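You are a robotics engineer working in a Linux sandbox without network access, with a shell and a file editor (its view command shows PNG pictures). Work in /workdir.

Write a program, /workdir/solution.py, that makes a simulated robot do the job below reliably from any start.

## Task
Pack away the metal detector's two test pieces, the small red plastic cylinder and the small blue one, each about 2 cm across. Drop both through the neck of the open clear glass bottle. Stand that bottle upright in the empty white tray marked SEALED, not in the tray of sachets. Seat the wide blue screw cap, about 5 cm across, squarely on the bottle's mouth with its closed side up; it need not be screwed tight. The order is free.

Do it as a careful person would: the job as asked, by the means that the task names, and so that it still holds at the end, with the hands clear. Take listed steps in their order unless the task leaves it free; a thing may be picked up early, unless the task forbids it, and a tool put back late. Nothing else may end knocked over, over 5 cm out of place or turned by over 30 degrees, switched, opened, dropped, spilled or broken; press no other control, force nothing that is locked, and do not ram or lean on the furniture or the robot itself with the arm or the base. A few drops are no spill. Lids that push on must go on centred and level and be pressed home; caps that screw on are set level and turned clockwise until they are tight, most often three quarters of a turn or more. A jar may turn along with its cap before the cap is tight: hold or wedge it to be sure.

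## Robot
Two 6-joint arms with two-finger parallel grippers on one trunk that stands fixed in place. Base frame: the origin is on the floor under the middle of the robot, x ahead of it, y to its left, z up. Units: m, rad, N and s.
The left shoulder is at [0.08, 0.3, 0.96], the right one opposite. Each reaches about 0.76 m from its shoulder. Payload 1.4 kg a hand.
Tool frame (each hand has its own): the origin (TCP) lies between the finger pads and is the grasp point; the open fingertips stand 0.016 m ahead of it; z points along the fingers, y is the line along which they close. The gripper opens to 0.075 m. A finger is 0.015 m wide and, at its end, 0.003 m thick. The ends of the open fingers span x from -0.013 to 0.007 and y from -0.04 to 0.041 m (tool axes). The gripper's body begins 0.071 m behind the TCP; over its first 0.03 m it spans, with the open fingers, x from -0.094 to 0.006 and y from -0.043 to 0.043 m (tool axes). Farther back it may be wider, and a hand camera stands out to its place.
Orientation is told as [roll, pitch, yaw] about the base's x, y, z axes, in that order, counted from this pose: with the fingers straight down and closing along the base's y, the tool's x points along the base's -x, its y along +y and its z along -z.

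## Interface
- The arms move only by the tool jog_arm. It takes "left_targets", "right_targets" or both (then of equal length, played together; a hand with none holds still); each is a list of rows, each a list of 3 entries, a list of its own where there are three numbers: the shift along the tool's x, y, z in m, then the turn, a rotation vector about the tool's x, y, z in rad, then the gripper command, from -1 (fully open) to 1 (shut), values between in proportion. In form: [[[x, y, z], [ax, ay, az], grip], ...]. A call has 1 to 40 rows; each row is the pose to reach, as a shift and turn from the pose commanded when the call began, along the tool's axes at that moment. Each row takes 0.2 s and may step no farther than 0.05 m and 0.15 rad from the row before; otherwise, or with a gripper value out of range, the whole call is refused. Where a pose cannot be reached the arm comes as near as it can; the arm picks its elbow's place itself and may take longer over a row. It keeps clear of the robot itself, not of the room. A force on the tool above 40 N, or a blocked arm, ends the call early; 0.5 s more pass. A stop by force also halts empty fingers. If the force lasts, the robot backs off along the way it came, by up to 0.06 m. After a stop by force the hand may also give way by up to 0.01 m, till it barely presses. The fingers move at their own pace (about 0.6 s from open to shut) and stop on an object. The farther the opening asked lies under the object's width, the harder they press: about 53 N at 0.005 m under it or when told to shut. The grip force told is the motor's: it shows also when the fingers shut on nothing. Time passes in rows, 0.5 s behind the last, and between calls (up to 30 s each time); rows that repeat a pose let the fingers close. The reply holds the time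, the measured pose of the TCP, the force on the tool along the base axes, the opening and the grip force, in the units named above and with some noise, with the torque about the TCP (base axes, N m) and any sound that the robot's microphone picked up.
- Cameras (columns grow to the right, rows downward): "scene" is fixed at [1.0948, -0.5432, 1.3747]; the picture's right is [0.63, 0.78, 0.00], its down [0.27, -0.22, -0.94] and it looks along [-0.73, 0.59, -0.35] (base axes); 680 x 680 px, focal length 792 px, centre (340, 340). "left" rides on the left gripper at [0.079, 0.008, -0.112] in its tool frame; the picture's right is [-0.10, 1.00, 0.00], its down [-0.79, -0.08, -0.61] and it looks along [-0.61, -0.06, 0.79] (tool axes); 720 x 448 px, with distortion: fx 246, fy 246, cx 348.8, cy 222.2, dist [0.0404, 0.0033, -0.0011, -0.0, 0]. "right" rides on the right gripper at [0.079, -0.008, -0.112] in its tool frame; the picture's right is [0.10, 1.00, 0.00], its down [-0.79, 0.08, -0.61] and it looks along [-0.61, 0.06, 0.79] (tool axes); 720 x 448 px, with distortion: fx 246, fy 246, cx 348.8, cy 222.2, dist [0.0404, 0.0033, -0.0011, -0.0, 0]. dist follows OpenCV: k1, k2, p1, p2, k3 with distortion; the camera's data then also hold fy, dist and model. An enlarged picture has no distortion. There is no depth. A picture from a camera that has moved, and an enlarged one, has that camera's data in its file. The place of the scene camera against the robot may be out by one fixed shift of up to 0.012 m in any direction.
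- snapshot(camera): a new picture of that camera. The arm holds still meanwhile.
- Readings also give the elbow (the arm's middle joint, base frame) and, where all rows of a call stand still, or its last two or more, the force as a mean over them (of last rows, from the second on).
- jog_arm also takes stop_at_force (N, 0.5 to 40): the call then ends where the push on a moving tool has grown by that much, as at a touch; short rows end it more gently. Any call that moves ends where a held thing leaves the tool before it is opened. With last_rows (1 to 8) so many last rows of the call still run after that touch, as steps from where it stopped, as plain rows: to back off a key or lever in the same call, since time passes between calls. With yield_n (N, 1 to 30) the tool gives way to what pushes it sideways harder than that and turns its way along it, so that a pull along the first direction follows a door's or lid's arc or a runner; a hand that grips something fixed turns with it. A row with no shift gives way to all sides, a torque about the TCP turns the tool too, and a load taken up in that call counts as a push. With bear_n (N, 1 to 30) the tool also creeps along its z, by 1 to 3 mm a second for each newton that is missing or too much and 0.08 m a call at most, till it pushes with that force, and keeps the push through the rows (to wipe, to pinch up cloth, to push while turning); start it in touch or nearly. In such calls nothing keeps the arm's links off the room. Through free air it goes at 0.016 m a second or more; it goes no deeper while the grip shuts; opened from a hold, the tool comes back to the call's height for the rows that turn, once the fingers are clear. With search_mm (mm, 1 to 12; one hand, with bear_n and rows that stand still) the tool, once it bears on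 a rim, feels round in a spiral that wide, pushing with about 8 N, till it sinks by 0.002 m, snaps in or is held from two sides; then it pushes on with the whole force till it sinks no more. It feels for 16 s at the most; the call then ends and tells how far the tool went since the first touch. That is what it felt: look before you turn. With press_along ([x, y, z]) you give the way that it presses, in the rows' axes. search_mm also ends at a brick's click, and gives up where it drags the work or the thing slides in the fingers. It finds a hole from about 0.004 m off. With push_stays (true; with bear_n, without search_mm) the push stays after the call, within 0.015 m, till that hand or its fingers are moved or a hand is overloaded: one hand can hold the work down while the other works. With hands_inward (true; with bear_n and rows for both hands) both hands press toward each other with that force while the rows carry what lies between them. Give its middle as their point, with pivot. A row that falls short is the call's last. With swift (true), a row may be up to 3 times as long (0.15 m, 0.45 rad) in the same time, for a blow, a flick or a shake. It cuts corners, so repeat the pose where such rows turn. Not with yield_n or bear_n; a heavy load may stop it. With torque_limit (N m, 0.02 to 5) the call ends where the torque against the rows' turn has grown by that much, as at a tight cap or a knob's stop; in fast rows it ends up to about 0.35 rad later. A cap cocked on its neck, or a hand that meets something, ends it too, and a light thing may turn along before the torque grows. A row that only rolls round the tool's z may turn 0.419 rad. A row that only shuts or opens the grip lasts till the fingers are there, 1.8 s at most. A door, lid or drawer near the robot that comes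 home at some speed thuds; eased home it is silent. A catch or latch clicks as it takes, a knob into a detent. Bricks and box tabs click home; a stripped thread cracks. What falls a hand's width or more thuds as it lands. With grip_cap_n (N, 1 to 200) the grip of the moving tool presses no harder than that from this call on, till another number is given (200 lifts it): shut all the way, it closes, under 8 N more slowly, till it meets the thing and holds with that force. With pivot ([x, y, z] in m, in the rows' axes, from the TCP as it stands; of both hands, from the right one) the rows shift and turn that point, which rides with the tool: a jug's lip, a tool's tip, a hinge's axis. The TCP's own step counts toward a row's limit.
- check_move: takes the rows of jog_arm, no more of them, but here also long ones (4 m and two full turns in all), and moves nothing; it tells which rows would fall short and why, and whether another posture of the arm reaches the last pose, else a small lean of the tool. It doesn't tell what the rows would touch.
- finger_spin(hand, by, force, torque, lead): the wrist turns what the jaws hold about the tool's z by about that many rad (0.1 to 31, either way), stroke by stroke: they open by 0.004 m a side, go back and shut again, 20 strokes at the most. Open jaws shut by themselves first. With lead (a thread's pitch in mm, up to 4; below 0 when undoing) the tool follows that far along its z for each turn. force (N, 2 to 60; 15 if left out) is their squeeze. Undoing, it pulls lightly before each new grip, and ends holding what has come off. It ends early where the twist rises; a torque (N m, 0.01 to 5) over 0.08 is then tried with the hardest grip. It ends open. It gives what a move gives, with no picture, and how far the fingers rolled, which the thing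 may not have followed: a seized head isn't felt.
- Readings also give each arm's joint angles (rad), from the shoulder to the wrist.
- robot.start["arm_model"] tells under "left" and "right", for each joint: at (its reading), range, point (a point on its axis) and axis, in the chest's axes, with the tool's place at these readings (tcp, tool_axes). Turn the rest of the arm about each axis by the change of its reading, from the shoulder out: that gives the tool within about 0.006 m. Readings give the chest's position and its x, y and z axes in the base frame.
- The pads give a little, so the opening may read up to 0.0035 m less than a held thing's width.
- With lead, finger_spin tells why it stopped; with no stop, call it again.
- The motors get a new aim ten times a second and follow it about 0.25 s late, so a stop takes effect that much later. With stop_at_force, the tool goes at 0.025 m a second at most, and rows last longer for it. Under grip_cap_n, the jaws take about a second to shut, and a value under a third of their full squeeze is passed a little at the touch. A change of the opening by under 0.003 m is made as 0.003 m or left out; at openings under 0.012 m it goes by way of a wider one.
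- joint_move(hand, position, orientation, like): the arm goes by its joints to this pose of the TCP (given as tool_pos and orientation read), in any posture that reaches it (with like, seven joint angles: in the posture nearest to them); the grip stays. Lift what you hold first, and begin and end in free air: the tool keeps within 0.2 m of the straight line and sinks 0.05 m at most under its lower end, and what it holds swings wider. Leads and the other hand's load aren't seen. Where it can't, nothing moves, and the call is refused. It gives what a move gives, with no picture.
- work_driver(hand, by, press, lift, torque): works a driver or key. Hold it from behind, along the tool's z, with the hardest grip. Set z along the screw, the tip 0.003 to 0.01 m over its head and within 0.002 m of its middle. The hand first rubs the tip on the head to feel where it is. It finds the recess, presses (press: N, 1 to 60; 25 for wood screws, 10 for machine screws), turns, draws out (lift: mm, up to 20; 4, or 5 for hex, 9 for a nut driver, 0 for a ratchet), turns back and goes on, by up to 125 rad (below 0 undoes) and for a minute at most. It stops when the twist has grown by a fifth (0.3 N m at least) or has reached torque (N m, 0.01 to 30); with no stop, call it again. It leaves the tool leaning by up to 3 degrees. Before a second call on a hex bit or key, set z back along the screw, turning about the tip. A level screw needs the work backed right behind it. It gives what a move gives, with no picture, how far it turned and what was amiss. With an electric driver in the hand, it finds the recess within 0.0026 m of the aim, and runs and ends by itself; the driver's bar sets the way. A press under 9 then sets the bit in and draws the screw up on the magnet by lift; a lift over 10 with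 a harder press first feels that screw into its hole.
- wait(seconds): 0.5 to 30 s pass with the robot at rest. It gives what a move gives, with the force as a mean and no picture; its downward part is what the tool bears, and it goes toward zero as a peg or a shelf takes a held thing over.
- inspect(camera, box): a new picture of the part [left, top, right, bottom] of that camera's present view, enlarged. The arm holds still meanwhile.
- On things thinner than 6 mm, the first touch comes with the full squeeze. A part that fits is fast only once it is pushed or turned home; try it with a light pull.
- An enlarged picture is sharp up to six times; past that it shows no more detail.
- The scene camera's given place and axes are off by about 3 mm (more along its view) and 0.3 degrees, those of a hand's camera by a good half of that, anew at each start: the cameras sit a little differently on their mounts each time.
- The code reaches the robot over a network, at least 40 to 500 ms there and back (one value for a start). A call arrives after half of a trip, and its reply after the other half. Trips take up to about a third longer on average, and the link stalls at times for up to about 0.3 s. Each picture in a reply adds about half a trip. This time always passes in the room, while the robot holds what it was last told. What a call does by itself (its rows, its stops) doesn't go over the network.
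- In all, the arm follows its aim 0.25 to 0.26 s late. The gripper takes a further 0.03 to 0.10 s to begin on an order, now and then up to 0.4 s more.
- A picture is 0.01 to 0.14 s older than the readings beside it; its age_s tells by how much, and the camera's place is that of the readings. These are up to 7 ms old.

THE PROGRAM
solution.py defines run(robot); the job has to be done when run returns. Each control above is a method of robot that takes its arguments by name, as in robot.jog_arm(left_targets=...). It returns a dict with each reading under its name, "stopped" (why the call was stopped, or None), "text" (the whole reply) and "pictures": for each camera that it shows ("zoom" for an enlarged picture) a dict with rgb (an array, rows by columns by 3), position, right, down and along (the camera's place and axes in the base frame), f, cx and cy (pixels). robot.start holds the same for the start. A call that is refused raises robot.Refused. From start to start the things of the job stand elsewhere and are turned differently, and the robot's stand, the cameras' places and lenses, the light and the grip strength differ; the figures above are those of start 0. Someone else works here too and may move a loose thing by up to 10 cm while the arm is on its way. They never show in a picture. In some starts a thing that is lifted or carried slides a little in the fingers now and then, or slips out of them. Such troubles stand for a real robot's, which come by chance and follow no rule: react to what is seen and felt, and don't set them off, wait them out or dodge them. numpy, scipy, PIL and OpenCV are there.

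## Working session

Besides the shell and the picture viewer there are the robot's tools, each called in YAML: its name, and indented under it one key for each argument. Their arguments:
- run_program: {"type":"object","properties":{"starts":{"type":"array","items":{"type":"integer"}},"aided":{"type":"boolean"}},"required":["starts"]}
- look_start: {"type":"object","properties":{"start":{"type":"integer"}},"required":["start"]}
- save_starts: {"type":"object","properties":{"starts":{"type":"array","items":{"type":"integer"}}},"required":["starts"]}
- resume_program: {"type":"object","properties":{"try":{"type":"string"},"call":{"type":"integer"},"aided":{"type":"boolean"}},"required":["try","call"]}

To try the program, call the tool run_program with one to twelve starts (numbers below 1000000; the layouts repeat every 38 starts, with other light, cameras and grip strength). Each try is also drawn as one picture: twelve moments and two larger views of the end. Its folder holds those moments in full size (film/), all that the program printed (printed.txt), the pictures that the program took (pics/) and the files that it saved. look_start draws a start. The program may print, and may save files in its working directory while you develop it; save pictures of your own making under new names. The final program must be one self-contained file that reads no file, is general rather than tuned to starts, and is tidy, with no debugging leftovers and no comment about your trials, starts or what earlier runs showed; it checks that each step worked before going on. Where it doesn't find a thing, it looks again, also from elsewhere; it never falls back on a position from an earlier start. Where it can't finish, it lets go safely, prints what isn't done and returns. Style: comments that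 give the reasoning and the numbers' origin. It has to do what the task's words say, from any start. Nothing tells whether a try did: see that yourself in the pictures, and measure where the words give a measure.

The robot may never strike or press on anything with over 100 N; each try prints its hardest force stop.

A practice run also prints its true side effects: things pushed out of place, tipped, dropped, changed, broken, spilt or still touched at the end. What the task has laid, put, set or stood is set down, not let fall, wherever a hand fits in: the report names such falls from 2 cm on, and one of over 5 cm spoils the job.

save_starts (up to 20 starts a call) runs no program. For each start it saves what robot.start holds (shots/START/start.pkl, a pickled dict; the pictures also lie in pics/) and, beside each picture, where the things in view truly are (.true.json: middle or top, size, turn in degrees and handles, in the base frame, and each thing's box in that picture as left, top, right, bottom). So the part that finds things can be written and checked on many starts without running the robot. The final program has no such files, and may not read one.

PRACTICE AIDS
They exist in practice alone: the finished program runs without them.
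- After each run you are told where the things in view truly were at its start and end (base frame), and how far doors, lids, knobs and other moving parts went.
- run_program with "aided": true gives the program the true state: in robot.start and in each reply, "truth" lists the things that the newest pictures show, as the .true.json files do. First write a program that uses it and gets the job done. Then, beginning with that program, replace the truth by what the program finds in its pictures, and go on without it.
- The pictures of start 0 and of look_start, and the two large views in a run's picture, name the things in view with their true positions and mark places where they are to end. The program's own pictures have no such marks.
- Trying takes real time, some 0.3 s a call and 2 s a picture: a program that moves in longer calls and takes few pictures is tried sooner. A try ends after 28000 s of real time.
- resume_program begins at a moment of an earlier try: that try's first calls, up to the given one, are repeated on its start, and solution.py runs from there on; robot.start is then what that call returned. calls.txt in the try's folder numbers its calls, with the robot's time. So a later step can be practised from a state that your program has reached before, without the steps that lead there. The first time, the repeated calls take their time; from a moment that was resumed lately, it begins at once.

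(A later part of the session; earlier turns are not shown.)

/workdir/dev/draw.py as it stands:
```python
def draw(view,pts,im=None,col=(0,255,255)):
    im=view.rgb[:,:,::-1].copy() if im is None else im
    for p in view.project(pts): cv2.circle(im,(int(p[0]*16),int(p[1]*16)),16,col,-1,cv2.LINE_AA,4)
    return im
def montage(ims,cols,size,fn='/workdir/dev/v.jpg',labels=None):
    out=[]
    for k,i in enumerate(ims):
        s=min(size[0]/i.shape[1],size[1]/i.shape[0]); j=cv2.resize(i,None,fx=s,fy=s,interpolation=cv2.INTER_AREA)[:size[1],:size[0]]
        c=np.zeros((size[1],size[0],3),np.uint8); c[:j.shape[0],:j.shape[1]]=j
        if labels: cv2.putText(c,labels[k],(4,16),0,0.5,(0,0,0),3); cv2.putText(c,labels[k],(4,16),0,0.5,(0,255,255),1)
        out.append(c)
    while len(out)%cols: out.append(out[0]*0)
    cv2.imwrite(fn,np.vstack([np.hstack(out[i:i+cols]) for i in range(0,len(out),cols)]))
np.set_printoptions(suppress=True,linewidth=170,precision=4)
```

```bash
cd /workdir && cat src/d_arm.py src/e_plan.py
```

```text
# ---------------------------------------------------------------- cameras and arms

FINGERS_DOWN = np.diag([-1.0, 1.0, -1.0])  # tool axes at orientation zero
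WIDEST = 0.075


class Setback(Exception):
    """A step did not work; the job looks afresh and tries again."""


def attitude(yaw, tilt, roll=0.0):
    """Tool axes with the fingers tilted from straight down toward the heading yaw."""
    return turn([0, 0, yaw]) @ turn([0, -tilt, 0]) @ FINGERS_DOWN @ turn([0, 0, roll])


def between(start, end, step, turn_step=0.13):
    """Poses on the straight way from one pose to another, without the first."""
    shift, spin = end[0] - start[0], rotvec(end[1] @ start[1].T)
    count = int(max(1, np.ceil(length(shift) / step), np.ceil(length(spin) / turn_step)))
    return [(start[0] + shift * k / count, turn(spin * k / count) @ start[1]) for k in range(1, count + 1)]


def finger_corners(opening, side):
    """A finger is a pyramid, from its thin tip to a root 25 mm thick (tool axes)."""
    corners = np.array([[0.006, 0, 0.016], [0.002, 0.003, 0.016], [0.007, 0, -0.063],
                        [0.007, 0.025, -0.063], [-0.02, 0.025, -0.063], [-0.065, 0, -0.063]])
    return (corners + [0, opening / 2, 0]) * [1, side, 1]


class Camera:
    """The fixed scene camera, and what the hands' cameras share with it."""

    def __init__(self, robot, name):
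        self.robot, self.name = robot, name
        self.shift = np.zeros(3)  # true place less the place told
        self.view = None

    def place(self, view):
        view.eye = view.eye + self.shift
        return view

    def correct(self, shift):
        self.shift, self.view.eye = self.shift + shift, self.view.eye + shift

    def look(self):
        self.view = self.place(View(self.robot.snapshot(camera=self.name)["pictures"][self.name]))
        self.view.white = white_of(self.view)
        return self.view

    def enlarge(self, point, radius):
        """An enlarged picture of a ball round this point."""
        pixels = self.view.project(point + radius * np.vstack([np.eye(3), -np.eye(3)]) @ self.view.axes.T)
        half = np.maximum(np.ptp(pixels, axis=0) / 2, self.view.size / 12)  # sharp up to six times
        half = np.minimum(half, self.view.size / 2)
        middle = np.clip((pixels.min(0) + pixels.max(0)) / 2, half, self.view.size - half)
        box = np.r_[middle - half, middle + half].tolist()
        view = self.place(View(self.robot.inspect(camera=self.name, box=box)["pictures"]["zoom"]))
        view.white = self.view.white
        return view


class Hand(Camera):
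    """One arm with its gripper and camera. Poses given to it are true ones, not the motors' readings."""

    def __init__(self, robot, side):
        super().__init__(robot, side)
        model = robot.start["arm_model"][side]
        points = np.array(model["point"])
        self.base, self.shoulder, _, elbow, wrist = points[:5] + robot.start["chest position"]
        self.stretch = length(elbow - self.shoulder) + length(wrist - elbow)
        # How far the hand bends down from the forearm's line, with the wrist 0.07 rad short of its stop.
        self.flex = np.arccos(unit(wrist - elbow) @ model["tool_axes"][2])
        self.flex += model["range"][4][1] - model["at"][4] - 0.07
        wrist, swivel = (points[4:6] - model["tcp"]) @ np.transpose(model["tool_axes"])
        self.swivel, self.palm = np.r_[wrist[:2], swivel[2]], swivel[2] - wrist[2]  # where the last two axes cross
        self.reply = robot.start
        self.aim = self.reading()  # the pose last commanded, which rows count from
        self.gap = WIDEST  # the opening last commanded
        self.droop = 0.0  # how far the present load pulls the soft arm down
        self.twist, self.doubt = np.eye(3), 5 * DEG  # true tool axes against the read ones
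        self.mount = None  # the camera's place and axes on the tool

    def value(self, key):
        return np.array(self.reply[f"{self.name}_{key}"], float)

    def reading(self):
        return self.value("tool_pos"), Rotation.from_euler("xyz", self.value("orientation")).as_matrix() @ FINGERS_DOWN

    def pose(self):
        tcp, tool = self.reading()
        return tcp + self.shift, tool @ self.twist

    def as_reading(self, tcp, tool):
        return tcp - self.shift, tool @ self.twist.T

    def bearing(self, point):
        return np.arctan2(point[1] - self.base[1], point[0] - self.base[0])

    def skeleton(self, tcp, tool):
        """Shoulder and wrist at a read pose. Both lie in the upright plane through the base and the swivel."""
        swivel = tcp + tool @ self.swivel
        out = unit((swivel - self.base) * LEVEL)
        shoulder = self.base * LEVEL + out * length((self.shoulder - self.base) * LEVEL) + self.shoulder * UP
        return shoulder, swivel - self.palm * unit((tool[:, 2] @ out) * out + tool[:, 2] * UP)

    def strain(self, tcp, tool, slack=0.0):
        """How far a read pose lies beyond the reach at its height and beyond the wrist's range (both negative if
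        it can be taken), and which way is outward. Upper arm and forearm are nearly equally long."""
        shoulder, wrist = self.skeleton(tcp, tool)
        span, palm = wrist - shoulder, tcp + tool @ self.swivel - wrist
        out, reach = unit(span * LEVEL), np.sqrt(max((self.stretch - slack) ** 2 - span[2] ** 2, 0))
        forearm = np.arcsin(unit(span)[2]) - np.arccos(min(length(span) / self.stretch, 1))
        return span @ out - reach, forearm - np.arctan2(palm[2], palm @ out) - self.flex, out

    def within_reach(self, tcp, tool, slack):
        """A read pose, drawn toward the shoulder till the elbow keeps some bend, and tilted up as the wrist needs."""
        for _ in range(8):
            excess, _, out = self.strain(tcp, tool, slack)
            place = tcp - max(excess, 0) * out
            overbent = self.strain(place, tool)[1]
            if overbent < 0.005:
                break
            tool = turn(0.7 * overbent * np.cross(out, UP)) @ tool
        return place, tool

    def nearest(self, tcp, tool, slack):
        tcp, tool = self.within_reach(*self.as_reading(tcp, tool), slack)
        return tcp + self.shift, tool @ self.twist

    def place(self, view):
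        """Put a picture's camera where it truly is, and mask the gripper."""
        (read_tcp, read_tool), (tcp, tool) = self.reading(), self.pose()
        view.eye, view.axes = tcp + tool @ read_tool.T @ (view.eye - read_tcp), tool @ read_tool.T @ view.axes
        body = np.array(list(itertools.product((0.007, -0.09), (-0.065, 0.065), (-0.06, -0.13))))
        hidden = np.zeros(view.open.shape, np.uint8)
        for corners in [body] + [finger_corners(self.value("opening"), side) for side in (-1, 1)]:
            cv2.fillConvexPoly(hidden, cv2.convexHull(view.project(tcp + corners @ tool.T).astype(np.int32)), 1)
        view.open = hidden == 0
        return view

    def look(self):
        """Take a picture, and learn from the room's edges in it how the hand is truly turned."""
        view = super().look()
        tcp, tool = self.pose()
        correction = room_turn(view, self.doubt)
        self.twist, self.doubt = self.twist @ tool.T @ correction @ tool, 0.7 * DEG
        view.eye, view.axes = tcp + correction @ (view.eye - tcp), correction @ view.axes
        self.mount = (view.eye - tcp) @ correction @ tool, (correction @ tool).T @ view.axes
        return view

    def enlarge(self, point, radius):
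        tcp, tool = self.pose()
        self.view.eye, self.view.axes = tcp + tool @ self.mount[0], tool @ self.mount[1]
        return super().enlarge(point, radius)

    def play(self, aims, **options):
        """Command a series of read poses. None is asked beyond the reach: the robot would change its own aim."""
        grip = 1 - 2 * self.gap / WIDEST
        poses = [self.aim]
        for aim in aims:
            poses += between(poses[-1], self.within_reach(*aim, 0.0005), 0.045, 0.14)
        for first in range(1, len(poses), 40):
            batch = poses[first:first + 40]
            origin, axes = self.aim
            rows = [[((tcp - origin) @ axes).tolist(), rotvec(axes.T @ tool).tolist(), grip] for tcp, tool in batch]
            self.reply = self.robot.jog_arm(**{f"{self.name}_targets": rows}, **options)
            self.aim = batch[-1]
            self.doubt = min(5 * DEG, self.doubt + 0.03 * length(rows[-1][1]))  # the twist changes with the posture
            note('.', self.name[0], len(rows), self.reading()[0], (self.reading()[0] - self.aim[0]) * 1e3, rotvec(self.reading()[1] @ self.aim[1].T) * 1e3, self.value('opening'))  #DEV
            fell_short = "out of reach" in self.reply["text"] and "short by 0.0 m" not in self.reply["text"]
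            if self.reply["stopped"] or fell_short:
                self.aim = self.reading()
                raise Setback(f"the {self.name} arm stopped: {self.reply['stopped'] or 'out of reach'}")

    def move(self, *poses, step=0.03):
        aims = [self.aim]
        for tcp, tool in poses:
            aims += between(aims[-1], self.as_reading(tcp + self.droop * UP, tool), step)
        self.play(aims[1:])

    def anchor(self):
        """After a stop the robot's aim is only roughly known. A move to an absolute pose makes it exact again."""
        tcp, tool = self.aim
        angles = Rotation.from_matrix(tool @ FINGERS_DOWN).as_euler("xyz")
        with contextlib.suppress(self.robot.Refused):
            self.reply = self.robot.joint_move(hand=self.name, position=tcp.tolist(), orientation=angles.tolist(),
                                               like=self.value("joint angles").tolist())
            note('.anchor', (self.reading()[0] - self.aim[0]) * 1e3, rotvec(self.reading()[1] @ self.aim[1].T) * 1e3)  #DEV

    def settle(self, tcp, tool, across=0.001, height=0.003, step=0.01):
        """Go to a pose and work off what the joints' friction leaves; they stick most in height."""
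        goal, goal_tool = self.within_reach(*self.as_reading(tcp, tool), 0.001)
        if length(goal - self.reading()[0]) > 0.008:
            self.move((tcp, tool), step=step)
        for _ in range(8):
            place, axes = self.reading()
            miss = goal - place
            if length(miss[:2]) < across and abs(miss[2]) < height:
                break
            lead = np.clip(self.aim[0] + 0.7 * miss - goal, -0.03, 0.03)
            spin = np.clip(rotvec(self.aim[1] @ goal_tool.T) + 0.4 * rotvec(goal_tool @ axes.T), -0.05, 0.05)
            self.play(between(self.aim, (goal + lead, turn(spin) @ goal_tool), step))

    def set_gap(self, gap, **options):
        """Open or shut the fingers; returns the opening that they reach."""
        self.gap, self.droop = gap, 0.0
        self.play([self.aim] * 3, **options)
        return self.value("opening")

    def lower(self, tcp):
        """Sink to a place in short steps, or until something bears the load. Returns the height that is left.

        The force reading is too rough for a light touch. A touch shows in the soft arm staying behind its aim.
        """
        goal, lags = tcp - self.shift, []
        for _ in range(20):
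            place = self.reading()[0]
            lags.append(place[2] - self.aim[0][2])
            if place[2] < goal[2] + 0.001 or lags[-1] > min(lags) + 0.01:
                break
            self.play([(self.aim[0] - 0.004 * UP + 0.5 * (goal - place) * LEVEL, self.aim[1])])
        note('lower', np.round(np.array(lags) * 1e3, 1), (place - goal) * 1e3)  #DEV
        if lags[-1] > min(lags) + 0.006:  # take the pressure off, or the hand would dive as it opens
            self.play([(self.aim[0] + (lags[-1] - min(lags) - 0.004) * UP, self.aim[1])])
        return place[2] - goal[2]

    def holds(self):
        """Shut fingers that stay more than 15 mm apart have something between them."""
        return self.gap == 0 and self.value("opening") > 0.015


# ---------------------------------------------------------------- choosing hand and grip

# How each thing is taken. rise: the TCP over the thing's place (a cylinder's middle, the bottle's mouth), which
# keeps the fingertips 3 mm off the table or off the bottle's shoulder; gap: the opening on the way in; force: N.
Grip = namedtuple("Grip", "rise width gap force droop tilts best_tilt")
LOW_TILTS = np.array([20, 28, 35, 42, 47, 51, 54, 57, 59]) * DEG
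PIECE_GRIP = Grip(0.008, 0.024, 0.046, 20, 0.0, LOW_TILTS, 42 * DEG)
GRIPS = {"red piece": PIECE_GRIP, "blue piece": PIECE_GRIP,
         "cap": Grip(0.007, 0.0476, 0.064, 30, 0.0, LOW_TILTS, 42 * DEG),
         "bottle": Grip(-0.009, 2 * NECK, 0.066, 40, 0.018, np.arange(48, 91, 6) * DEG, 58 * DEG)}
TRAVEL = TABLE + 0.2  # a TCP at this height takes the hand over the bottle, and the bottle over the trays

Transfer = namedtuple("Transfer", "cost hand tilt pick_yaw goal goal_yaw")


def hand_balls(gap):
    """The hand as balls (x, y, z, radius in tool axes): fingers' edges, body, and the camera on its stick."""
    balls = []
    for side in (-1, 1):
        corners = finger_corners(gap, side)
        balls += [np.linspace(np.r_[corners[tip], 0], np.r_[corners[root], 0], 9)
                  for tip, root in ((0, 2), (1, 3), (1, 4))]
    balls.append(list(itertools.product((-0.015, -0.045, -0.075), (-0.025, 0, 0.025),
                                        np.arange(-0.085, -0.22, -0.03), [0.024])))
    balls.append(np.linspace([0.01, 0, -0.15, 0.015], [0.079, 0, -0.116, 0.02], 5))
    return np.vstack(balls)


def way_down(hand, tcp, yaw, tilt, laden=False):
    """Four poses: at travel height, where the thing is looked at, just over it, and at it.

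    A load goes straight down. An empty hand comes a little from behind, and tilts to 65 degrees at most until
    it has looked: beyond that its camera no longer sees down to the thing.
    """
    tool = attitude(yaw, tilt)
    back, looking = (np.zeros(3), tool) if laden else (-heading(yaw), attitude(yaw, min(tilt, 65 * DEG)))
    return [hand.nearest(tcp + 0.03 * back + max(TRAVEL - tcp[2], 0.07) * UP, looking, 0.008),
            hand.nearest(tcp + 0.03 * back + 0.07 * UP, looking, 0.008),
            hand.nearest(tcp + 0.012 * back + 0.03 * UP, tool, 0.003), (tcp, tool)]


class Layout:
    """Where things stand, and what follows from it for the hands."""

    def __init__(self, hands, places, sealed_tray, sachet_tray):
        self.hands, self.places = hands, places
        self.sealed_tray, self.trays = sealed_tray, [tray for tray in (sealed_tray, sachet_tray) if tray]

    def bottle_in_tray(self):
        return self.sealed_tray.outside(self.places["bottle"]) < -BODY

    def clearance(self, points, but):
        """Distance from each point to the nearest tray wall or thing."""
        height = points[:, 2]
        gaps = [(np.abs(tray.outside(points) + TRAY_RIM / 2) - TRAY_RIM / 2, height - tray.centre[2])
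                for tray in self.trays]
        for name, place in self.places.items():
            if name != but:
                radii, levels = np.transpose(BOTTLE[::-1] if name == "bottle" else SHAPES[name])
                gaps.append((length((points - place) * LEVEL) - np.interp(height - place[2], levels, radii),
                             height - place[2] - levels[-1]))
        gaps = np.moveaxis(gaps, 1, -1)
        return (length(np.maximum(gaps, 0)) + np.minimum(gaps.max(-1), 0)).min(0)

    def pose_cost(self, hand, name, tcp, yaw, tilt):
        """The risk of a grip: it grows as the room round the hand falls below 20 mm, or the spare reach below 20."""
        excess, overbent, _ = hand.strain(*hand.as_reading(tcp + GRIPS[name].droop * UP, attitude(yaw, tilt)))
        if excess > 0.005 or overbent > 0:  # the pads reach that far beyond the TCP
            return np.inf
        balls, poses = hand_balls(GRIPS[name].gap), way_down(hand, tcp, yaw, tilt)
        swept = []
        for place, tool in poses + [((a[0] + b[0]) / 2, b[1]) for a, b in zip(poses, poses[1:])]:
            forearm = np.linspace(*hand.skeleton(place, tool), 12)[6:]  # the elbow only ever lifts it off this line
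            swept += [np.c_[place + balls[:, :3] @ tool.T, balls[:, 3]], np.c_[forearm, np.full(6, 0.035)]]
        swept = np.vstack(swept)
        room = (self.clearance(swept[:, :3], name) - swept[:, 3]).min()
        if room < -0.006:
            return np.inf
        return (3 * max(1 - room / 0.02, 0) ** 3 + max(1 + excess / 0.02, 0) ** 3
                + 0.5 * (yaw - hand.bearing(tcp)) ** 2)

    def options(self, hand, name, place):
        """For each tilt, the least cost of holding the thing at this place, and the yaw that has it."""
        grip = GRIPS[name]
        rows = []
        for tilt in grip.tilts:
            best = (np.inf, 0.0)
            for swerve in sorted(np.arange(-60, 61, 10) * DEG, key=abs):
                if 0.5 * swerve ** 2 < best[0]:
                    yaw = hand.bearing(place) + swerve
                    best = min(best, (self.pose_cost(hand, name, place + grip.rise * UP, yaw, tilt), yaw))
            rows.append(best)
        return rows

    def transfer(self, name, source, goals):
        """The best way for one hand to take a thing to one of the goals (place, cost). The tilt stays the same
        throughout, so that the thing stays upright."""
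        grip, best = GRIPS[name], Transfer(np.inf, *[None] * 5)
        for hand in self.hands:
            picks = self.options(hand, name, source)
            for goal, goal_cost in sorted(goals, key=lambda goal: goal[1]):
                if min(picks)[0] + goal_cost >= best.cost:
                    break
                for tilt, pick, drop in zip(grip.tilts, picks, self.options(hand, name, goal)):
                    steep = max(tilt - grip.best_tilt, 0) / (grip.tilts[-1] - grip.best_tilt)
                    cost = pick[0] + drop[0] + goal_cost + (tilt - grip.best_tilt) ** 2 + steep ** 3
                    if cost < best.cost:
                        best = Transfer(cost, hand, tilt, pick[1], goal, drop[1])
        return best

    def redirect(self, name, transfer, goals):
        """The best of some other goals for a thing that is in the hand already."""
        row = list(GRIPS[name].tilts).index(transfer.tilt)
        choices = [transfer._replace(cost=np.inf)]
        for goal, goal_cost in goals:
            cost, yaw = self.options(transfer.hand, name, goal)[row]
            choices.append(transfer._replace(cost=cost + goal_cost, goal=goal, goal_yaw=yaw))
        return min(choices, key=lambda choice: choice.cost)

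    def tray_spots(self):
        """Places for the mouth in the tray: near its middle, but where a hand can easily get over the bottle."""
        tray, spots = self.sealed_tray, []
        play = tray.half - TRAY_RIM - BODY - 0.016  # leaves 16 mm to the wall for the errors of camera and arm
        for share in itertools.product((-1, -0.5, 0, 0.5, 1), (-1, 0, 1)):
            offset = tray.axes[:, :2] @ (share * play)
            mouth = (tray.centre + offset) * LEVEL + (TABLE + TRAY_FLOOR + BOTTLE_HEIGHT) * UP
            excess = min(hand.strain(mouth + 0.03 * UP, attitude(hand.bearing(mouth), 45 * DEG))[0]
                         for hand in self.hands)
            spots.append((mouth, 0.3 * np.square(share).sum() + 25 * max(excess + 0.02, 0)))
        return spots

    def free_spots(self, name, count=12):
        """The roomiest places for handing a thing over: between the arms, and among the job's own things, where
        there is sure to be table."""
        nearest = min([place[0] for place in self.places.values()] + [tray.centre[0] - 0.04 for tray in self.trays])
        floor = np.array(list(itertools.product(nearest + np.arange(0, 0.17, 0.02), np.arange(-0.15, 0.2, 0.025),
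                                                [TABLE])))
        radius, height = (BODY, BOTTLE_HEIGHT) if name == "bottle" else np.max(SHAPES[name], 0)
        room = np.min([self.clearance(floor, name)] + [tray.outside(floor) for tray in self.trays], 0) - radius
        costs = 2 * np.maximum(1 - room / 0.06, 0) ** 2 + 5 * np.hypot(floor[:, 0], np.abs(floor[:, 1]) + 0.3)
        order = [index for index in np.argsort(costs) if room[index] > 0.015][:count]
        return [(floor[index] + height * UP, costs[index] - costs.min()) for index in order]

    def plan(self, name):
        """The next transfer for a thing, and whether it goes all the way or to a place for the other hand."""
        source = self.places[name]
        if name == "bottle":
            goals = self.tray_spots()
        else:
            goals = [(self.places["bottle"] + (SHAPES[name][-1][1] + 0.008) * UP, 0)]
        best = direct = self.transfer(name, source, goals)
        handover = 1.5  # a second grip is about as risky as one with 4 mm of room
        for spot, cost in self.free_spots(name):
            if handover + cost < best.cost:
                first = self.transfer(name, source, [(spot, handover + cost)])
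                if first.cost < best.cost:
                    first = first._replace(cost=first.cost + self.transfer(name, spot, goals).cost)
                    best = first if first.cost < best.cost else best
        return best, best is direct
```

```bash
cd /workdir && cat src/f_job.py; cat dev/devlog.py
```

```text
# ---------------------------------------------------------------- surveying

# Poses from which the left hand overlooks the table (TCP, yaw, tilt, roll); the right one's mirror them. Rolled
# on its side, a hand looks steeply down, so that the glass stands out against the bare table.
LOOKOUTS = (((0.32, 0.25, 1.32), -0.17, 62 * DEG, 2.15), ((0.44, 0.17, 1.26), 0.0, 52 * DEG, 1.8),
            ((0.36, 0.23, 1.13), -0.35, 38 * DEG, 0.0))
PIECES = ("red piece", "blue piece")
# Least quality of a fit. A clear cylinder gives about 0.9 and a clear bottle 0.6; clutter half as much.
SURE, LIKELY, BOTTLE_LIKELY = 0.8, 0.55, 0.42


def standing_height(name):
    return TABLE + SHAPES[name][-1][1]


def sight(camera, name, height, free_axis=False):
    """A cylinder at about this height, as one camera sees it; or None."""
    for guess in cylinder_candidates(camera.view, name, height):
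        fit = seek_cylinder(camera.enlarge(guess, 0.04), name, guess, free_axis=free_axis)
        if fit.quality > LIKELY and abs(fit.centre[2] - height) < 0.03:
            return fit
    return None


def register(sightings):
    """Shift the cameras so that they agree on the things that stand on the table ({camera: {name: centre}}).

    A thing's size gives its distance, and so the camera's true height; level, the cameras meet at their mean.
    """
    sightings = {camera: seen for camera, seen in sightings.items() if seen}
    moves = {camera: np.zeros(3) for camera in sightings}
    for _ in range(5 if sightings else 0):
        places = {name: np.mean([seen[name] + moves[camera] for camera, seen in sightings.items() if name in seen], 0)
                  for name in set().union(*sightings.values())}
        moves = {camera: np.median([places[name] * LEVEL + standing_height(name) * UP - centre
                                    for name, centre in seen.items()], 0) for camera, seen in sightings.items()}
    return moves


def find_bottle(cameras):
    """The mouth of the upright bottle, confirmed in an enlarged picture; or None."""
    for guess in bottle_candidates([camera.view for camera in cameras]):
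        for camera in sorted(cameras, key=lambda camera: unit(guess - camera.view.eye)[2]):  # steepest view first
            if camera.view.sees(guess):
                fit = seek_mouth(camera.enlarge(guess - 0.015 * UP, 0.05), guess, 0.015, 0.015)
                note('bottle', camera.name, guess, fit)  #DEV
                if fit.quality > BOTTLE_LIKELY and abs(fit.centre[2] - guess[2]) < 0.015:
                    return (fit.centre + guess) / 2
    return None


def shows_inside(camera, name, bottom):
    """Whether a piece's colour shows through the glass round this point, 25 mm over the bottle's foot."""
    if not camera.view.sees(bottom):
        return False
    view = camera.enlarge(bottom, 0.06)
    space = view.project(bottom + np.vstack([ring(BODY, height, 24)[0] for height in (-0.022, 0.025)]))
    inside = cv2.fillConvexPoly(np.zeros(view.open.shape, np.uint8), cv2.convexHull(space.astype(np.int32)), 1)
    area = (colour_mask(view, name) & (inside > 0)).sum() / view.scale(bottom) ** 2
    note('inside', name, camera.name, area / (0.024 * 0.022))  #DEV
    return area > 0.2 * 0.024 * 0.022  # the label or the other piece may hide most of it


# ---------------------------------------------------------------- the job

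class Job:
    def __init__(self, robot):
        self.hands = [Hand(robot, side) for side in ("left", "right")]
        self.cameras = self.hands + [Camera(robot, "scene")]
        self.posts = {}  # the lookout at which a hand stands
        self.post_shifts = {}  # a hand's shift at each lookout
        self.released, self.packed = set(), set()  # things let go over the mouth; things seen in their place
        self.layout = None

    def unfold(self):
        """The hands start at the table's height just before its edge: draw them back, then up."""
        for hand in self.hands:
            x, y, z = hand.pose()[0]
            hand.move((np.array([min(x, 0.33), y, z + 0.05]), attitude(0, 0.05)),
                      (np.array([0.32, y, 1.02]), attitude(0, 0.35)),
                      (np.array([0.36, y, 1.12]), attitude(0, 45 * DEG)))

    def go_to_lookout(self, hand, post):
        if self.posts.get(hand) != post:
            (x, y, z), yaw, tilt, roll = LOOKOUTS[post]
            side = np.sign(hand.base[1])
            pose = np.array([x, side * y, z]), attitude(side * yaw, tilt, side * roll)
            hand.gap, hand.droop = WIDEST, 0.0
            hand.play(between(hand.aim, pose, 0.03))
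            hand.anchor()
            hand.shift = self.post_shifts.get((hand, post), hand.shift)
            self.posts[hand] = post

    def survey(self):
        """Find everything; what one pair of lookouts does not show is sought from the next."""
        for post in range(len(LOOKOUTS)):
            missing = self.survey_from(post)
            note('survey', post, missing, self.layout and self.layout.places, [c.shift for c in self.cameras])  #DEV
            if not missing:
                return
        raise Setback("cannot find the " + " or the ".join(missing))

    def survey_from(self, post):
        for hand in self.hands:
            self.go_to_lookout(hand, post)
        views = [camera.look() for camera in self.cameras]
        wanted = [name for name in SHAPES if name not in self.packed]
        fits = {camera: {name: fit for name in wanted if (fit := sight(camera, name, standing_height(name)))}
                for camera in self.cameras}
        note('.sights', [{n: f.quality for n, f in seen.items()} for seen in fits.values()])  #DEV
        moves = register({camera: {name: fit.centre for name, fit in seen.items()
                                   if fit.quality > SURE and name not in self.released}
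                          for camera, seen in fits.items()})
        for camera, move in moves.items():
            camera.correct(move)
            self.post_shifts[camera, post] = camera.shift
            fits[camera] = {name: fit._replace(centre=fit.centre + move) for name, fit in fits[camera].items()}
        places = {}
        for name in wanted:
            if seen := [own[name] for own in fits.values() if name in own]:
                places[name] = best_of(seen).centre.copy()

        sealed, sachets = find_trays(views)
        if sealed is None:
            return ["empty tray"]
        for name, place in places.items():
            place[2] = standing_height(name) + TRAY_FLOOR * (sealed.outside(place) < 0)
        cap = self.cap_on_bottle() if "cap" in self.released and "cap" not in places else None
        mouth = cap.centre.copy() if cap else find_bottle(self.cameras)
        if mouth is None:
            return ["bottle"]
        mouth[2] = TABLE + BOTTLE_HEIGHT + TRAY_FLOOR * (sealed.outside(mouth) < 0)
        if cap:
            # Seated, the cap's middle is 3 mm under the rim. Caught on the rim, it is 13 mm over it, or leans.
            note('cap', cap, mouth)  #DEV
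            if cap.centre[2] < mouth[2] + 0.003 and lean(cap.axis) < 6 * DEG:
                self.packed.add("cap")
            else:
                places["cap"] = cap.centre
        for name in self.released.intersection(PIECES) - self.packed:
            bottom = mouth + (0.025 - BOTTLE_HEIGHT) * UP
            # Through the glass a piece's distance is unsure, but a line of sight that passes the bottle is not.
            if all(length(np.cross(unit(own[name].centre - camera.view.eye), bottom - own[name].centre)) < BODY + 0.005
                   for camera, own in fits.items() if name in own):
                places.pop(name, None)
                if any(shows_inside(camera, name, bottom) for camera in self.cameras):
                    self.packed.add(name)
        self.layout = Layout(self.hands, {**places, "bottle": mouth}, sealed, sachets)
        return [name for name in SHAPES if name not in places and name not in self.packed]

    def cap_on_bottle(self):
        fits = [fit for camera in self.cameras if (fit := sight(camera, "cap", TABLE + BOTTLE_HEIGHT, True))]
        if not fits:
            return None
        fits = [fit for fit in fits if fit.quality > best_of(fits).quality - 0.15]
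        return Fit(*(np.median(values, 0) for values in zip(*fits)))

    def pick(self, name, transfer):
        hand, grip, place = transfer.hand, GRIPS[name], self.layout.places[name]
        for other in self.hands:
            if other is not hand:
                self.go_to_lookout(other, 0)  # only this one leaves the whole table to the working arm
        self.posts.pop(hand, None)
        hand.gap = grip.gap
        target = hand, place + grip.rise * UP, transfer.pick_yaw, transfer.tilt
        over, look, _, _ = way_down(*target)
        hand.move(over)
        hand.move(look, look, step=0.02)
        # Seen from close by, in nearly the posture of the grip, the thing shows the arm's error, and whether it is
        # still there.
        hand.look()
        if name == "bottle":
            fit = seek_mouth(hand.enlarge(place - 0.012 * UP, 0.05), place, 0.018, 0.02)
        else:
            fit = seek_cylinder(hand.enlarge(place, 0.045), name, place)
        note('close', name, hand.name, transfer.tilt / DEG, (fit.centre - place) * 1e3, fit.quality)  #DEV
        if fit.quality < (BOTTLE_LIKELY if name == "bottle" else LIKELY) or length(fit.centre - place) > 0.022:
            raise Setback(f"the {name} is not where it was")
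        hand.correct(place - fit.centre)
        _, _, near, at = way_down(*target)
        hand.settle(*near, across=0.002)
        hand.settle(*at, across=0.0015, height=0.002)
        opening = hand.set_gap(0, grip_cap_n=grip.force)
        note('grip', name, opening, (hand.pose()[0] - at[0]) * 1e3, hand.shift * 1e3)  #DEV
        if not -0.006 < opening - grip.width < 0.003:  # the pads give by up to 3.5 mm
            hand.set_gap(grip.gap)
            raise Setback(f"the fingers did not close on the {name}")
        hand.droop = grip.droop
        self.rise(hand)

    def rise(self, hand):
        """Up to travel height, by the way that leads down to where the hand is."""
        tcp, tool = hand.pose()
        if tcp[2] < TRAVEL - 0.01:
            fingers = tool[:, 2]
            way = way_down(hand, tcp, np.arctan2(fingers[1], fingers[0]), np.arccos(-fingers[2]), hand.holds())
            hand.move(way[2], step=0.01)
            hand.move(way[1], way[0], step=0.02)

    def carry(self, name, transfer):
        """To travel height over the goal. Returns the way down from there."""
        hand = transfer.hand
        way = way_down(hand, transfer.goal + GRIPS[name].rise * UP, transfer.goal_yaw, transfer.tilt, laden=True)
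        hand.move(way[0], step=0.02)
        if not hand.holds():
            raise Setback(f"the {name} slipped out of the fingers")
        return way

    def set_down(self, name, transfer):
        hand = transfer.hand
        _, look, near, (tcp, tool) = self.carry(name, transfer)
        hand.move(look, near, step=0.015)
        hand.settle(tcp + 0.015 * UP, tool, across=0.003, height=0.005)
        # The arm's height is known to about 5 mm; the thing touches down on the way to 8 mm under its place.
        if hand.lower(tcp - 0.008 * UP) > 0.028:
            raise Setback(f"the {name} came down on something")
        hand.set_gap(GRIPS[name].gap)
        self.rise(hand)

    def stand_in_tray(self, transfer):
        """Before the bottle goes down, the other cameras make sure that the tray is still under it."""
        self.carry("bottle", transfer)
        views = [camera.look() for camera in self.cameras if camera is not transfer.hand]
        tray = find_trays(views)[0]
        note('tray', tray and (tray.centre, self.layout.sealed_tray.centre))  #DEV
        if tray and tray.outside(transfer.goal) > -TRAY_RIM - BODY - 0.008:
            self.layout.sealed_tray = self.layout.trays[0] = tray
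            transfer = self.layout.redirect("bottle", transfer, self.layout.tray_spots())
            if transfer.cost == np.inf:
                raise Setback("the tray has been moved out of this hand's reach")
        self.set_down("bottle", transfer)

    def line_up(self, name, transfer):
        """Bring the held thing level and 6 mm over the mouth. Both show in one picture of the hand's camera, so
        neither the arm's errors nor a slide in the fingers matter. Returns the TCP that puts its foot at the rim."""
        hand, half, mouth = transfer.hand, SHAPES[name][-1][1], self.layout.places["bottle"]
        tcp, tool = self.carry(name, transfer)[-1]
        hand.settle(*hand.nearest(tcp + 0.022 * UP, tool, 0.003), across=0.004, height=0.004)
        hand.look()
        offset, axis, doubt = GRIPS[name].rise * UP, UP, 0.02
        for attempt in range(7):
            tcp, now = hand.pose()
            view = hand.enlarge((tcp + mouth) / 2 - 0.005 * UP, 0.04 + doubt)
            view.open[:] = True  # the thing hangs out of the fingers toward the camera
            held = seek_cylinder(view, name, tcp - offset, axis, free_axis=True)
            hide_cylinder(view, name, held.centre, held.axis)
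            rim = seek_mouth(view, mouth, doubt * 0.8, doubt)
            miss = held.centre - half * held.axis - rim.centre
            note('both', name, miss * 1e3, held.axis[:2], held.quality, rim.quality, (rim.centre - mouth) * 1e3, (held.centre - tcp) @ now * 1e3, view=view, fits=(held, rim))  #DEV
            if held.quality < LIKELY or length(held.centre - tcp) > 0.025:
                raise Setback(f"cannot make out the {name} in the fingers")
            if rim.quality < BOTTLE_LIKELY - 0.07:  # part of the rim is hidden
                raise Setback("the bottle is not where it was")
            mouth, offset, axis, doubt = rim.centre, tcp - held.centre, held.axis, 0.006
            # The play is 3.5 mm for a piece in the neck, and about 2 mm for the neck in the cap.
            if length(miss[:2]) < 0.0009 + 0.0001 * attempt and miss[2] < 0.011:
                return tcp - miss
            if attempt == 0:
                righting = swing(axis, UP)
                tool, offset, axis = righting @ now, righting @ offset, UP
            hand.settle(mouth + offset + half * axis + (0.007 if attempt else 0.012) * UP, tool, 0.0007, 0.002)
        raise Setback(f"cannot line the {name} up with the mouth")

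    def drop_in(self, name, transfer):
        hand = transfer.hand
        hand.lower(self.line_up(name, transfer) + 0.001 * UP)
        self.released.add(name)
        hand.set_gap(GRIPS[name].width + 0.01)
        self.rise(hand)

    def seat_cap(self, transfer):
        """The cap is home with its foot 16 mm under the rim. If it stops near the rim, it is lifted off again."""
        hand = transfer.hand
        for _ in range(3):
            if hand.lower(self.line_up("cap", transfer) - 0.015 * UP) < 0.007:
                self.released.add("cap")
                hand.set_gap(GRIPS["cap"].gap)
                return self.rise(hand)
            self.rise(hand)
        raise Setback("the cap catches on the rim")

    def recover(self, name, transfer):
        """After a setback: stand what is still held on a free part of the table, and get clear."""
        hand, source = transfer.hand, self.layout.places[name]
        self.rise(hand)
        if hand.holds():
            back = self.layout.redirect(name, transfer, self.layout.free_spots(name))
            if back.cost == np.inf:
                back = transfer._replace(goal=source, goal_yaw=transfer.pick_yaw)
            self.set_down(name, back)

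    def next_things(self):
        """The bottle goes first: it can only be held by its neck, which the cap covers."""
        if "cap" in self.packed:
            return []
        if not self.layout.bottle_in_tray():
            return ["bottle"]
        return [name for name in PIECES if name not in self.packed] or ["cap"]

    def work(self):
        self.unfold()
        self.survey()
        for _ in range(16):  # four things, each perhaps handed over, and as many tries again
            plans = [(*self.layout.plan(name), name) for name in self.next_things()]
            if not plans:
                return
            transfer, final, name = min(plans, key=lambda plan: plan[0].cost)
            note('plan', name, final, transfer.cost, transfer.goal)  #DEV
            if transfer.cost == np.inf:
                raise Setback(f"neither hand can get at the {name} and take it to its place")
            try:
                self.pick(name, transfer)
                if not final:
                    self.set_down(name, transfer)
                elif name == "bottle":
                    self.stand_in_tray(transfer)
                elif name == "cap":
                    self.seat_cap(transfer)
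                else:
                    self.drop_in(name, transfer)
            except Setback as setback:
                print(f"Trying again: {setback}.")
                note('setback', str(setback))  #DEV
                self.recover(name, transfer)
            self.survey()

    def undone(self):
        steps = [f"the {name} is not in the bottle" for name in PIECES if name not in self.packed]
        if not (self.layout and self.layout.bottle_in_tray()):
            steps.append("the bottle is not in the SEALED tray")
        return steps + ["the cap is not seated"] * ("cap" not in self.packed)


def run(robot):
    job = Job(robot)
    try:
        job.work()
    except (Setback, robot.Refused) as trouble:
        print(f"Giving up: {trouble}.")
    print("Not done: " + "; ".join(job.undone()) + "." if job.undone() else "Done.")

import pickle, traceback
np.set_printoptions(suppress=True,linewidth=200,precision=3)
LOG=[]; STATE={'calls':0,'t':0,'truth':{}}
def vd(v):
    d=dict(v.__dict__); d['open']=v.open.copy(); return d
def fmt(x):
    if isinstance(x,(float,np.floating)): return '%.3f'%x
    if isinstance(x,np.ndarray): return str(x.round(1 if np.abs(x).max()>1.5 else 4 if x.ndim==0 else 3).tolist()).replace(' ','')
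    if isinstance(x,(list,tuple)): return '('+' '.join(map(fmt,x))+')'
    if isinstance(x,dict): return ' '.join(k[:3]+fmt(v) for k,v in x.items())
    return str(x)
def note(tag,*a,view=None,fits=None):
    open('notes.txt','a').write('%d t%.0f %s %s\n'%(STATE['calls'],STATE['t'],tag,' '.join(map(fmt,a))))
    if view is not None: LOG.append((tag,STATE['calls'],a[0],vd(view),[tuple(f) for f in fits or []]))
class Spy:
    def __init__(s,r): s.r=r; s.start=r.start; s.Refused=r.Refused
    def __getattr__(s,k):
        def f(**kw):
            r=getattr(s.r,k)(**kw); STATE['calls']+=1; STATE['t']=r.get('time',STATE['t'])
            ex=[l for l in r['text'].split('\n') if not l.startswith(('left_','right_','chest','time')) and 'joints allow' not in l]
            if ex and k=='jog_arm': note('TEXT',ex)
            if k=='snapshot':
              for t in r.get('truth',[]):
                if t['name'] in('test piece','cap','lab bottle','tray'):
                    key=(t['name'],tuple(t['centre']),t['tilt'])
                    if key not in STATE['truth']: STATE['truth'][key]=1; note('  TRUE',*key)
            return r
        return f
_run=run
def run(robot):
    try: _run(Spy(robot))
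    except Exception: print(traceback.format_exc()[-1500:])
    pickle.dump(LOG,open('log.pkl','wb'))
```

```bash
cd /workdir && cat src/c_search.py; ls dev runs; cat dev/lib.py; cat dev/capstat.py
```

```text
# ---------------------------------------------------------------- searching the table

CELL = 0.003  # of the grid on which trays are sought: about a pixel of the lookouts' pictures


def on_level(view, pixels, height):
    """Where the lines of sight through these pixels come down to this height."""
    rays = view.rays(pixels)
    return view.eye + rays * (height - view.eye[2]) / np.minimum(rays[:, 2:], -1e-3)


def in_workspace(points):
    """In front of the robot, and no more than a hand's width beyond either shoulder's reach of 0.76 m."""
    x, y = points[..., 0], points[..., 1]
    return (x > 0.3) & (np.hypot(x - 0.08, np.abs(y) - 0.3) < 0.84)


def colour_mask(view, name):
    return (tint(cv2.blur(view.rgb, (3, 3)) / view.white, name) > 0.22) & view.open


def cylinder_candidates(view, name, height, count=2):
    """Places of the colour patches that look most like the cylinder with its middle at this height."""
    labels, boxes, middles = cv2.connectedComponentsWithStats(colour_mask(view, name).astype(np.uint8))[1:]
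    places = on_level(view, np.nan_to_num(middles), height)
    scored = []
    for label in np.flatnonzero(in_workspace(places) & (boxes[:, 4] > 20)):
        outline = view.project(cylinder_outline(view, SHAPES[name], places[label], UP, 24)[0])
        model = cv2.fillConvexPoly(np.zeros(labels.shape, np.uint8), np.rint(outline).astype(np.int32), 1) > 0
        shared = (labels[model] == label).sum()
        scored.append((shared / (model.sum() + boxes[label, 4] - shared), label))
    return [places[label] for overlap, label in sorted(scored, reverse=True)[:count] if overlap > 0.15]


def table_grid(height, cell):
    """A square of places that holds the workspace however it is turned: x by column, y by row."""
    count = int(1.5 / cell)
    cells = (np.indices((count, count)).T - (count - 1) / 2) * cell
    return np.dstack([cells + [0.6, 0.0], np.full((count, count), height)])


def bottle_candidates(views, count=3):
    """Places of the mouth at which all the pictures together best show the outline of an upright bottle."""
    grid, total = table_grid(TABLE + BOTTLE_HEIGHT + TRAY_FLOOR / 2, 0.004), 0
    for view in views:
        pixels = np.indices(view.size // 2).T * 2
        places = on_level(view, pixels, grid[0, 0, 2]).reshape(*pixels.shape[:2], 3)
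        possible, field = in_workspace(places), edge_field(view, 0.3)
        score = np.zeros(possible.shape)
        score[possible] = np.concatenate([bottle_match(view, field, *bottle_edges(view.eye, some, 4, 6))
                                          for some in np.array_split(places[possible], 30)])
        score = cv2.resize(ndimage.maximum_filter(score, 3), tuple(view.size), interpolation=cv2.INTER_NEAREST)
        total = total + view.look_up(score, view.project(grid))
    return [grid[index] for index in peaks(ndimage.gaussian_filter(total, 0.7), 15, count)]


class Tray:
    """A rectangular tray, by the middle of its rim and the heading of its long side."""

    def __init__(self, size, centre, yaw):
        self.half, self.centre, self.yaw = np.array(size[:2]) / 2, centre, yaw
        self.axes = turn([0, 0, yaw])

    def outside(self, points):
        """Level distance from the rim's outer edge; negative inside."""
        beyond = np.abs(((points - self.centre) @ self.axes)[..., :2]) - self.half + TRAY_CORNER
        return length(np.maximum(beyond, 0)) + np.minimum(beyond.max(-1), 0) - TRAY_CORNER


def find_tray(views, size, allowed):
    """The best match of a tray's rim in the pictures laid flat at the rim's height."""
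    grid, slope = table_grid(TABLE + size[2], CELL), 0
    for view in views:
        pixels = view.project(grid).astype(np.float32)
        grey = cv2.GaussianBlur(cv2.cvtColor(view.rgb, cv2.COLOR_RGB2GRAY).astype(np.float32), (0, 0), 0.7)
        gradient = np.dstack(np.gradient(cv2.remap(grey, pixels, None, cv2.INTER_LINEAR))[::-1])
        usable = ndimage.binary_erosion(view.look_up(view.open, pixels), iterations=2) & (grid[..., 0] > 0.3)
        slope = slope + gradient / np.hypot(length(gradient), 2.0)[..., None] * usable[..., None] / len(views)
    count, middle, best = len(grid), grid.mean((0, 1)), (None, 0.15)
    for yaw in np.arange(0, 90, 2) * DEG:
        warp = cv2.getRotationMatrix2D(((count - 1) / 2,) * 2, yaw / DEG, 1)
        turned = cv2.transform(cv2.warpAffine(slope.astype(np.float32), warp, (count, count)), warp[:, :2])
        rising = turned ** 3 / ((turned ** 2).sum(2, keepdims=True) + 1e-6)  # only edges square to the axis count
        for quarter, sides in enumerate((size[:2], size[1::-1])):
            scores = []
            for axis, sign in itertools.product((0, 1), (-1, 1)):
                span = int((sides[1 - axis] / 2 - TRAY_CORNER) / CELL) * 2 + 1
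                run = sign * cv2.blur(rising[..., axis], (span, 1) if axis else (1, span))
                outer, inner = (np.roll(run, -sign * round((sides[axis] / 2 - inset) / CELL), 1 - axis)
                                for inset in (0, TRAY_RIM))
                # The white rim is lit from above: brighter than the wall inside it and, but for glare,
                # than what lies outside.
                scores.append((np.maximum(-outer, 0.5 * outer) + np.maximum(inner, -0.3 * inner)) / 2)
            score = 0.7 * np.mean(scores, 0) + 0.3 * np.min(scores, 0)
            score *= cv2.warpAffine((allowed & in_workspace(grid)).astype(np.uint8), warp, (count, count))
            index = np.unravel_index(score.argmax(), score.shape)
            if score[index] > best[1]:
                centre = middle + turn([0, 0, yaw]) @ (grid[index] - middle)
                best = (Tray(size, centre, yaw + quarter * np.pi / 2), score[index])
    note('trayq', best[1], best[0] and best[0].centre)  #DEV
    return best[0]


def find_trays(views):
    """The empty tray and the tray of sachets, or None for one that does not show. They differ in size and in the
    sachets' magenta print, which covers about a fifth of the full one."""
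    grid, printed = table_grid(TABLE + 0.02, CELL), 0
    for view in views:
        red, green, blue = np.moveaxis(view.look_up(view.rgb, view.project(grid)) / view.white, -1, 0)
        magenta = (red > 1.3 * green + 5) & (blue > 1.15 * green + 5) & (red > 120) & (grid[..., 0] > 0.4)
        printed = np.maximum(printed, ndimage.uniform_filter(magenta.astype(np.float32), int(0.14 / CELL)))
    return find_tray(views, SEALED_TRAY, printed < 0.05), find_tray(views, SACHET_TRAY, printed > 0.03)
dev:
base.py
capstat.py
data.py
devlog.py
draw.py
e1.py
e2.py
e3.py
e4.py
e5.py
e6.py
e7.py
e8.py
e9.py
fitk.py
lib.py
m0.jpg
m12.jpg
m18.jpg
m6.jpg
old_arm.py
plantest.py
sfm.py
summ.py
v.jpg
v2.jpg
views.pkl

runs:
002_start0
003_start13
003_start15
003_start19
004_start5
005_start5
006_start5
007_start5
008_start5
009_start5
010_start5
011_start0
011_start1
011_start10
011_start11
011_start14
011_start19
011_start2
011_start4
011_start8
011_start9
012_start13
012_start15
012_start17
012_start19
012_start2
012_start4
012_start5
012_start8
013_start0
013_start2
014_start0
015_start0
016_start0
017_start0
017_start19
017_start2
017_start5
import pickle,time,glob,sys,os,json
for f in sorted(glob.glob('/workdir/src/*.py'))+['/workdir/dev/draw.py']: exec(compile(open(f).read(),f,'exec'))
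def mk(d):
    v=View.__new__(View); v.__dict__.update(d); v.open=v.open.copy(); return v
def last(start): return sorted(glob.glob(f'/workdir/runs/*_start{start}'))[-1]
def load(run): return pickle.load(open(run+'/log.pkl','rb'))
def note(*a,**k): pass
import re,sys,glob,numpy as np
np.set_printoptions(precision=1,suppress=True)
def vec(l): return [np.array(eval(x)) for x in re.findall(r'\[[-0-9.,e]+\]',l)]
for r in sys.argv[1:]:
    B=[];cap=bot=None;m=None;pos=None;fresh=0
    for l in open(r+'/notes.txt'):
        w=l.split()
        if 'TRUE cap' in l: cap=np.array(re.findall(r'-?\d\.\d+',l),float); fresh=int(w[0])
        if 'TRUE lab' in l: bot=np.array(re.findall(r'-?\d\.\d+',l),float)
        if w[2]=='.': side=1 if w[3]=='l' else -1
        if 'both cap' in l:
            m=vec(l); a=np.arctan2(bot[1]-.3*side,bot[0]-.06); R=np.array([[np.cos(a),np.sin(a),0],[-np.sin(a),np.cos(a),0],[0,0,1]])
            if fresh==int(w[0])-1: B.append(R@(m[0]-1e3*(cap-bot-[0,0,.081])))
        if w[2]=='lower' and m is not None: print('  ',R@m[0],m[1]*100,'left',vec(l)[-1][2]); m=None
    if B: print(r,'bias',np.mean(B,0),np.std(B,0),len(B))
```

```bash
cd /workdir && ls runs/017_start0; grep -v ' \.' runs/017_start5/notes.txt | cut -c1-220 | tail -60
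```

```text
calls.txt
film
film.png
log.pkl
notes.txt
pics
printed.txt
solution.py
217 t267 lower [-7.9,-5.8,-4.4,-2.5,1.6,5.9] [2.2,0.9,15.4]
224 t274   TRUE cap (0.543 -0.179 1.066) 1
225 t274 both cap [-3.4,-1.8,32.2] [0.022,-0.004] 0.951 0.612 [0.181,0.005,-0.552] [5.8,-0.7,2.3]
230 t279 both cap [0.4,-2.1,11.8] [0.004,0.005] 0.873 0.655 [-0.5,1.9,0.2] [6.0,-0.7,2.1]
234 t282 both cap [-0.2,0.4,8.4] [-0.006,0.002] 0.854 0.642 [0.518,0.093,-0.395] [6.1,-0.4,1.9]
239 t287 lower [-7.1,-6.4,-6.6,-3.5,0.6,4.8] [1.1,1.0,15.3]
247 t294   TRUE cap (0.543 -0.177 1.064) 1
248 t294 both cap [-2.7,-0.4,30.3] [0.027,-0.004] 0.927 0.612 [0.133,-0.133,-0.329] [5.5,-1.0,2.3]
252 t298 both cap [0.8,-0.9,12.5] [0.001,-0.001] 0.860 0.663 [-0.3,1.6,-0.1] [5.6,-0.5,2.5]
257 t302 both cap [-1.7,-1.7,8.3] [-0.002,0.001] 0.918 0.642 [2.1,1.4,-1.1] [5.5,-0.4,2.5]
265 t308 both cap [1.4,0.5,8.7] [-0.011,-0.001] 0.922 0.645 [-0.671,-0.536,0.005] [5.5,-0.5,2.5]
272 t314 both cap [-0.3,0.1,7.2] [-0.005,0.002] 0.873 0.666 [0.963,0.181,-0.293] [5.3,-0.3,2.6]
277 t319 lower [-0.2,0.3,1.4,5.1,9.2,13.2] [2.1,1.0,15.6]
280 t323 setback the cap catches on the rim
291 t336 lower [5.8,6.2,6.2,5.9,4.8,7.8,11.9,15.9] [4.0,3.1,6.3]
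298 t347   TRUE cap (0.532 -0.005 0.893) 0
304 t347 trayq 0.721 [0.577,-0.187,0.92]
304 t347 trayq 0.457 [0.578,0.452,0.91]
305 t347 bottle right [0.552,-0.172,1.018] ([0.553,-0.174,1.022] [0.0,0.0,1.0] 0.583)
305 t347 survey 0 () cap[0.54,-0.002,0.893] bot[0.552,-0.173,1.02] ([0.002,0.001,0.001] [-0.0,0.004,0.003] [-0.0,-0.001,0.0])
305 t347 plan cap True 0.000 [0.552,-0.173,1.041]
309 t361 close cap right 42.000 [-5.5,-1.7,2.9] 0.902
320 t373 grip cap 0.0454 [-0.477,0.315,0.589] [5.3,5.9,-0.0]
327 t383   TRUE cap (0.546 -0.177 1.064) 0
328 t383 both cap [-0.3,-0.7,29.7] [0.013,0.001] 0.908 0.618 [-0.44,0.223,-0.233] [5.6,-0.5,4.6]
332 t387 both cap [-0.1,-0.7,11.9] [0.008,0.002] 0.904 0.664 [0.08,0.518,-0.227] [5.6,-0.6,4.7]
335 t389 both cap [-0.7,-0.8,7.2] [0.004,0.001] 0.902 0.672 [0.845,0.293,-0.295] [5.4,-0.8,4.8]
340 t394 lower [-6.1,-6.0,-5.5,-1.4,2.4,6.3] [1.5,0.3,14.6]
347 t401   TRUE lab bottle (0.546 -0.177 0.952) 0
347 t401   TRUE cap (0.546 -0.179 1.060) 1
348 t401 both cap [-0.3,-2.4,26.6] [0.028,0.013] 0.935 0.623 [-0.8,1.8,-0.3] [5.2,0.1,4.9]
352 t405 both cap [-0.1,-1.9,10.3] [0.013,0.007] 0.895 0.647 [-0.087,0.57,-0.059] [5.4,-0.8,4.7]
356 t408 both cap [-0.2,-0.8,8.2] [0.002,-0.001] 0.869 0.642 [0.49,0.387,-0.363] [5.5,-0.7,4.8]
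361 t413 lower [-6.1,-6.1,-4.8,-2.3,1.7,5.7] [0.3,0.4,15.0]
368 t420   TRUE cap (0.545 -0.177 1.061) 1
369 t420 both cap [-1.2,-1.0,27.5] [0.022,0.008] 0.893 0.613 [-0.313,0.482,-0.479] [5.7,-1.1,4.3]
374 t425 both cap [-0.4,-0.8,11.8] [0.007,0.004] 0.890 0.661 [-0.303,1.325,0.165] [5.5,-0.4,4.5]
378 t428 both cap [-2.0,-1.1,7.7] [-0.001,0.002] 0.893 0.657 [2.6,0.8,-1.4] [5.4,-1.0,4.6]
387 t435 both cap [0.8,0.8,6.8] [-0.006,-0.002] 0.903 0.655 [-0.2,0.14,-0.231] [5.4,-0.6,4.5]
391 t439 lower [-1.1,0.5,1.2,5.4,9.5] [1.4,0.7,16.4]
394 t443 setback the cap catches on the rim
405 t456 lower [6.5,7.3,6.5,6.4,6.3,10.0,13.8,17.8] [3.5,1.8,8.3]
412 t467   TRUE lab bottle (0.546 -0.176 0.952) 0
412 t467   TRUE cap (0.534 -0.003 0.893) 0
418 t467 trayq 0.710 [0.577,-0.187,0.92]
418 t467 trayq 0.458 [0.578,0.452,0.91]
419 t467 bottle right [0.552,-0.172,1.018] ([0.553,-0.174,1.022] [0.0,0.0,1.0] 0.589)
419 t467 survey 0 () cap[0.542,0.001,0.893] bot[0.553,-0.173,1.02] ([0.002,0.002,0.001] [-0.0,0.004,0.002] [-0.0,-0.001,0.0])
419 t467 plan cap True 0.000 [0.553,-0.173,1.041]
423 t482 close cap right 42.000 [-5.6,-2.2,2.8] 0.908
431 t492 grip cap 0.0454 [0.725,0.298,0.257] [5.4,6.2,-0.4]
438 t501   TRUE cap (0.545 -0.179 1.064) 1
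439 t501 both cap [-1.2,-2.0,29.9] [0.017,-0.005] 0.947 0.601 [-0.324,0.715,-0.835] [6.4,-1.5,5.1]
443 t506 both cap [-0.1,-0.8,10.0] [0.009,-0.002] 0.908 0.660 [-0.4,1.7,0.2] [6.4,-0.9,5.0]
451 t513 lower [-9.6,-5.7,-6.9,-6.0,-7.3,-6.9,-6.0,-4.7,-4.2] [-0.8,-0.5,-1.6]
457 t523   TRUE cap (0.546 -0.176 1.017) 0
464 t523 trayq 0.686 [0.577,-0.187,0.92]
464 t523 trayq 0.450 [0.578,0.452,0.91]
468 t523 cap ([0.553,-0.174,1.018] [-0.01,0.007,1.0] 0.973) [0.553,-0.174,1.02]
468 t523 survey 0 () bot[0.553,-0.174,1.02] ([0.002,0.002,0.001] [-0.0,0.004,0.002] [-0.0,-0.001,0.0])
```

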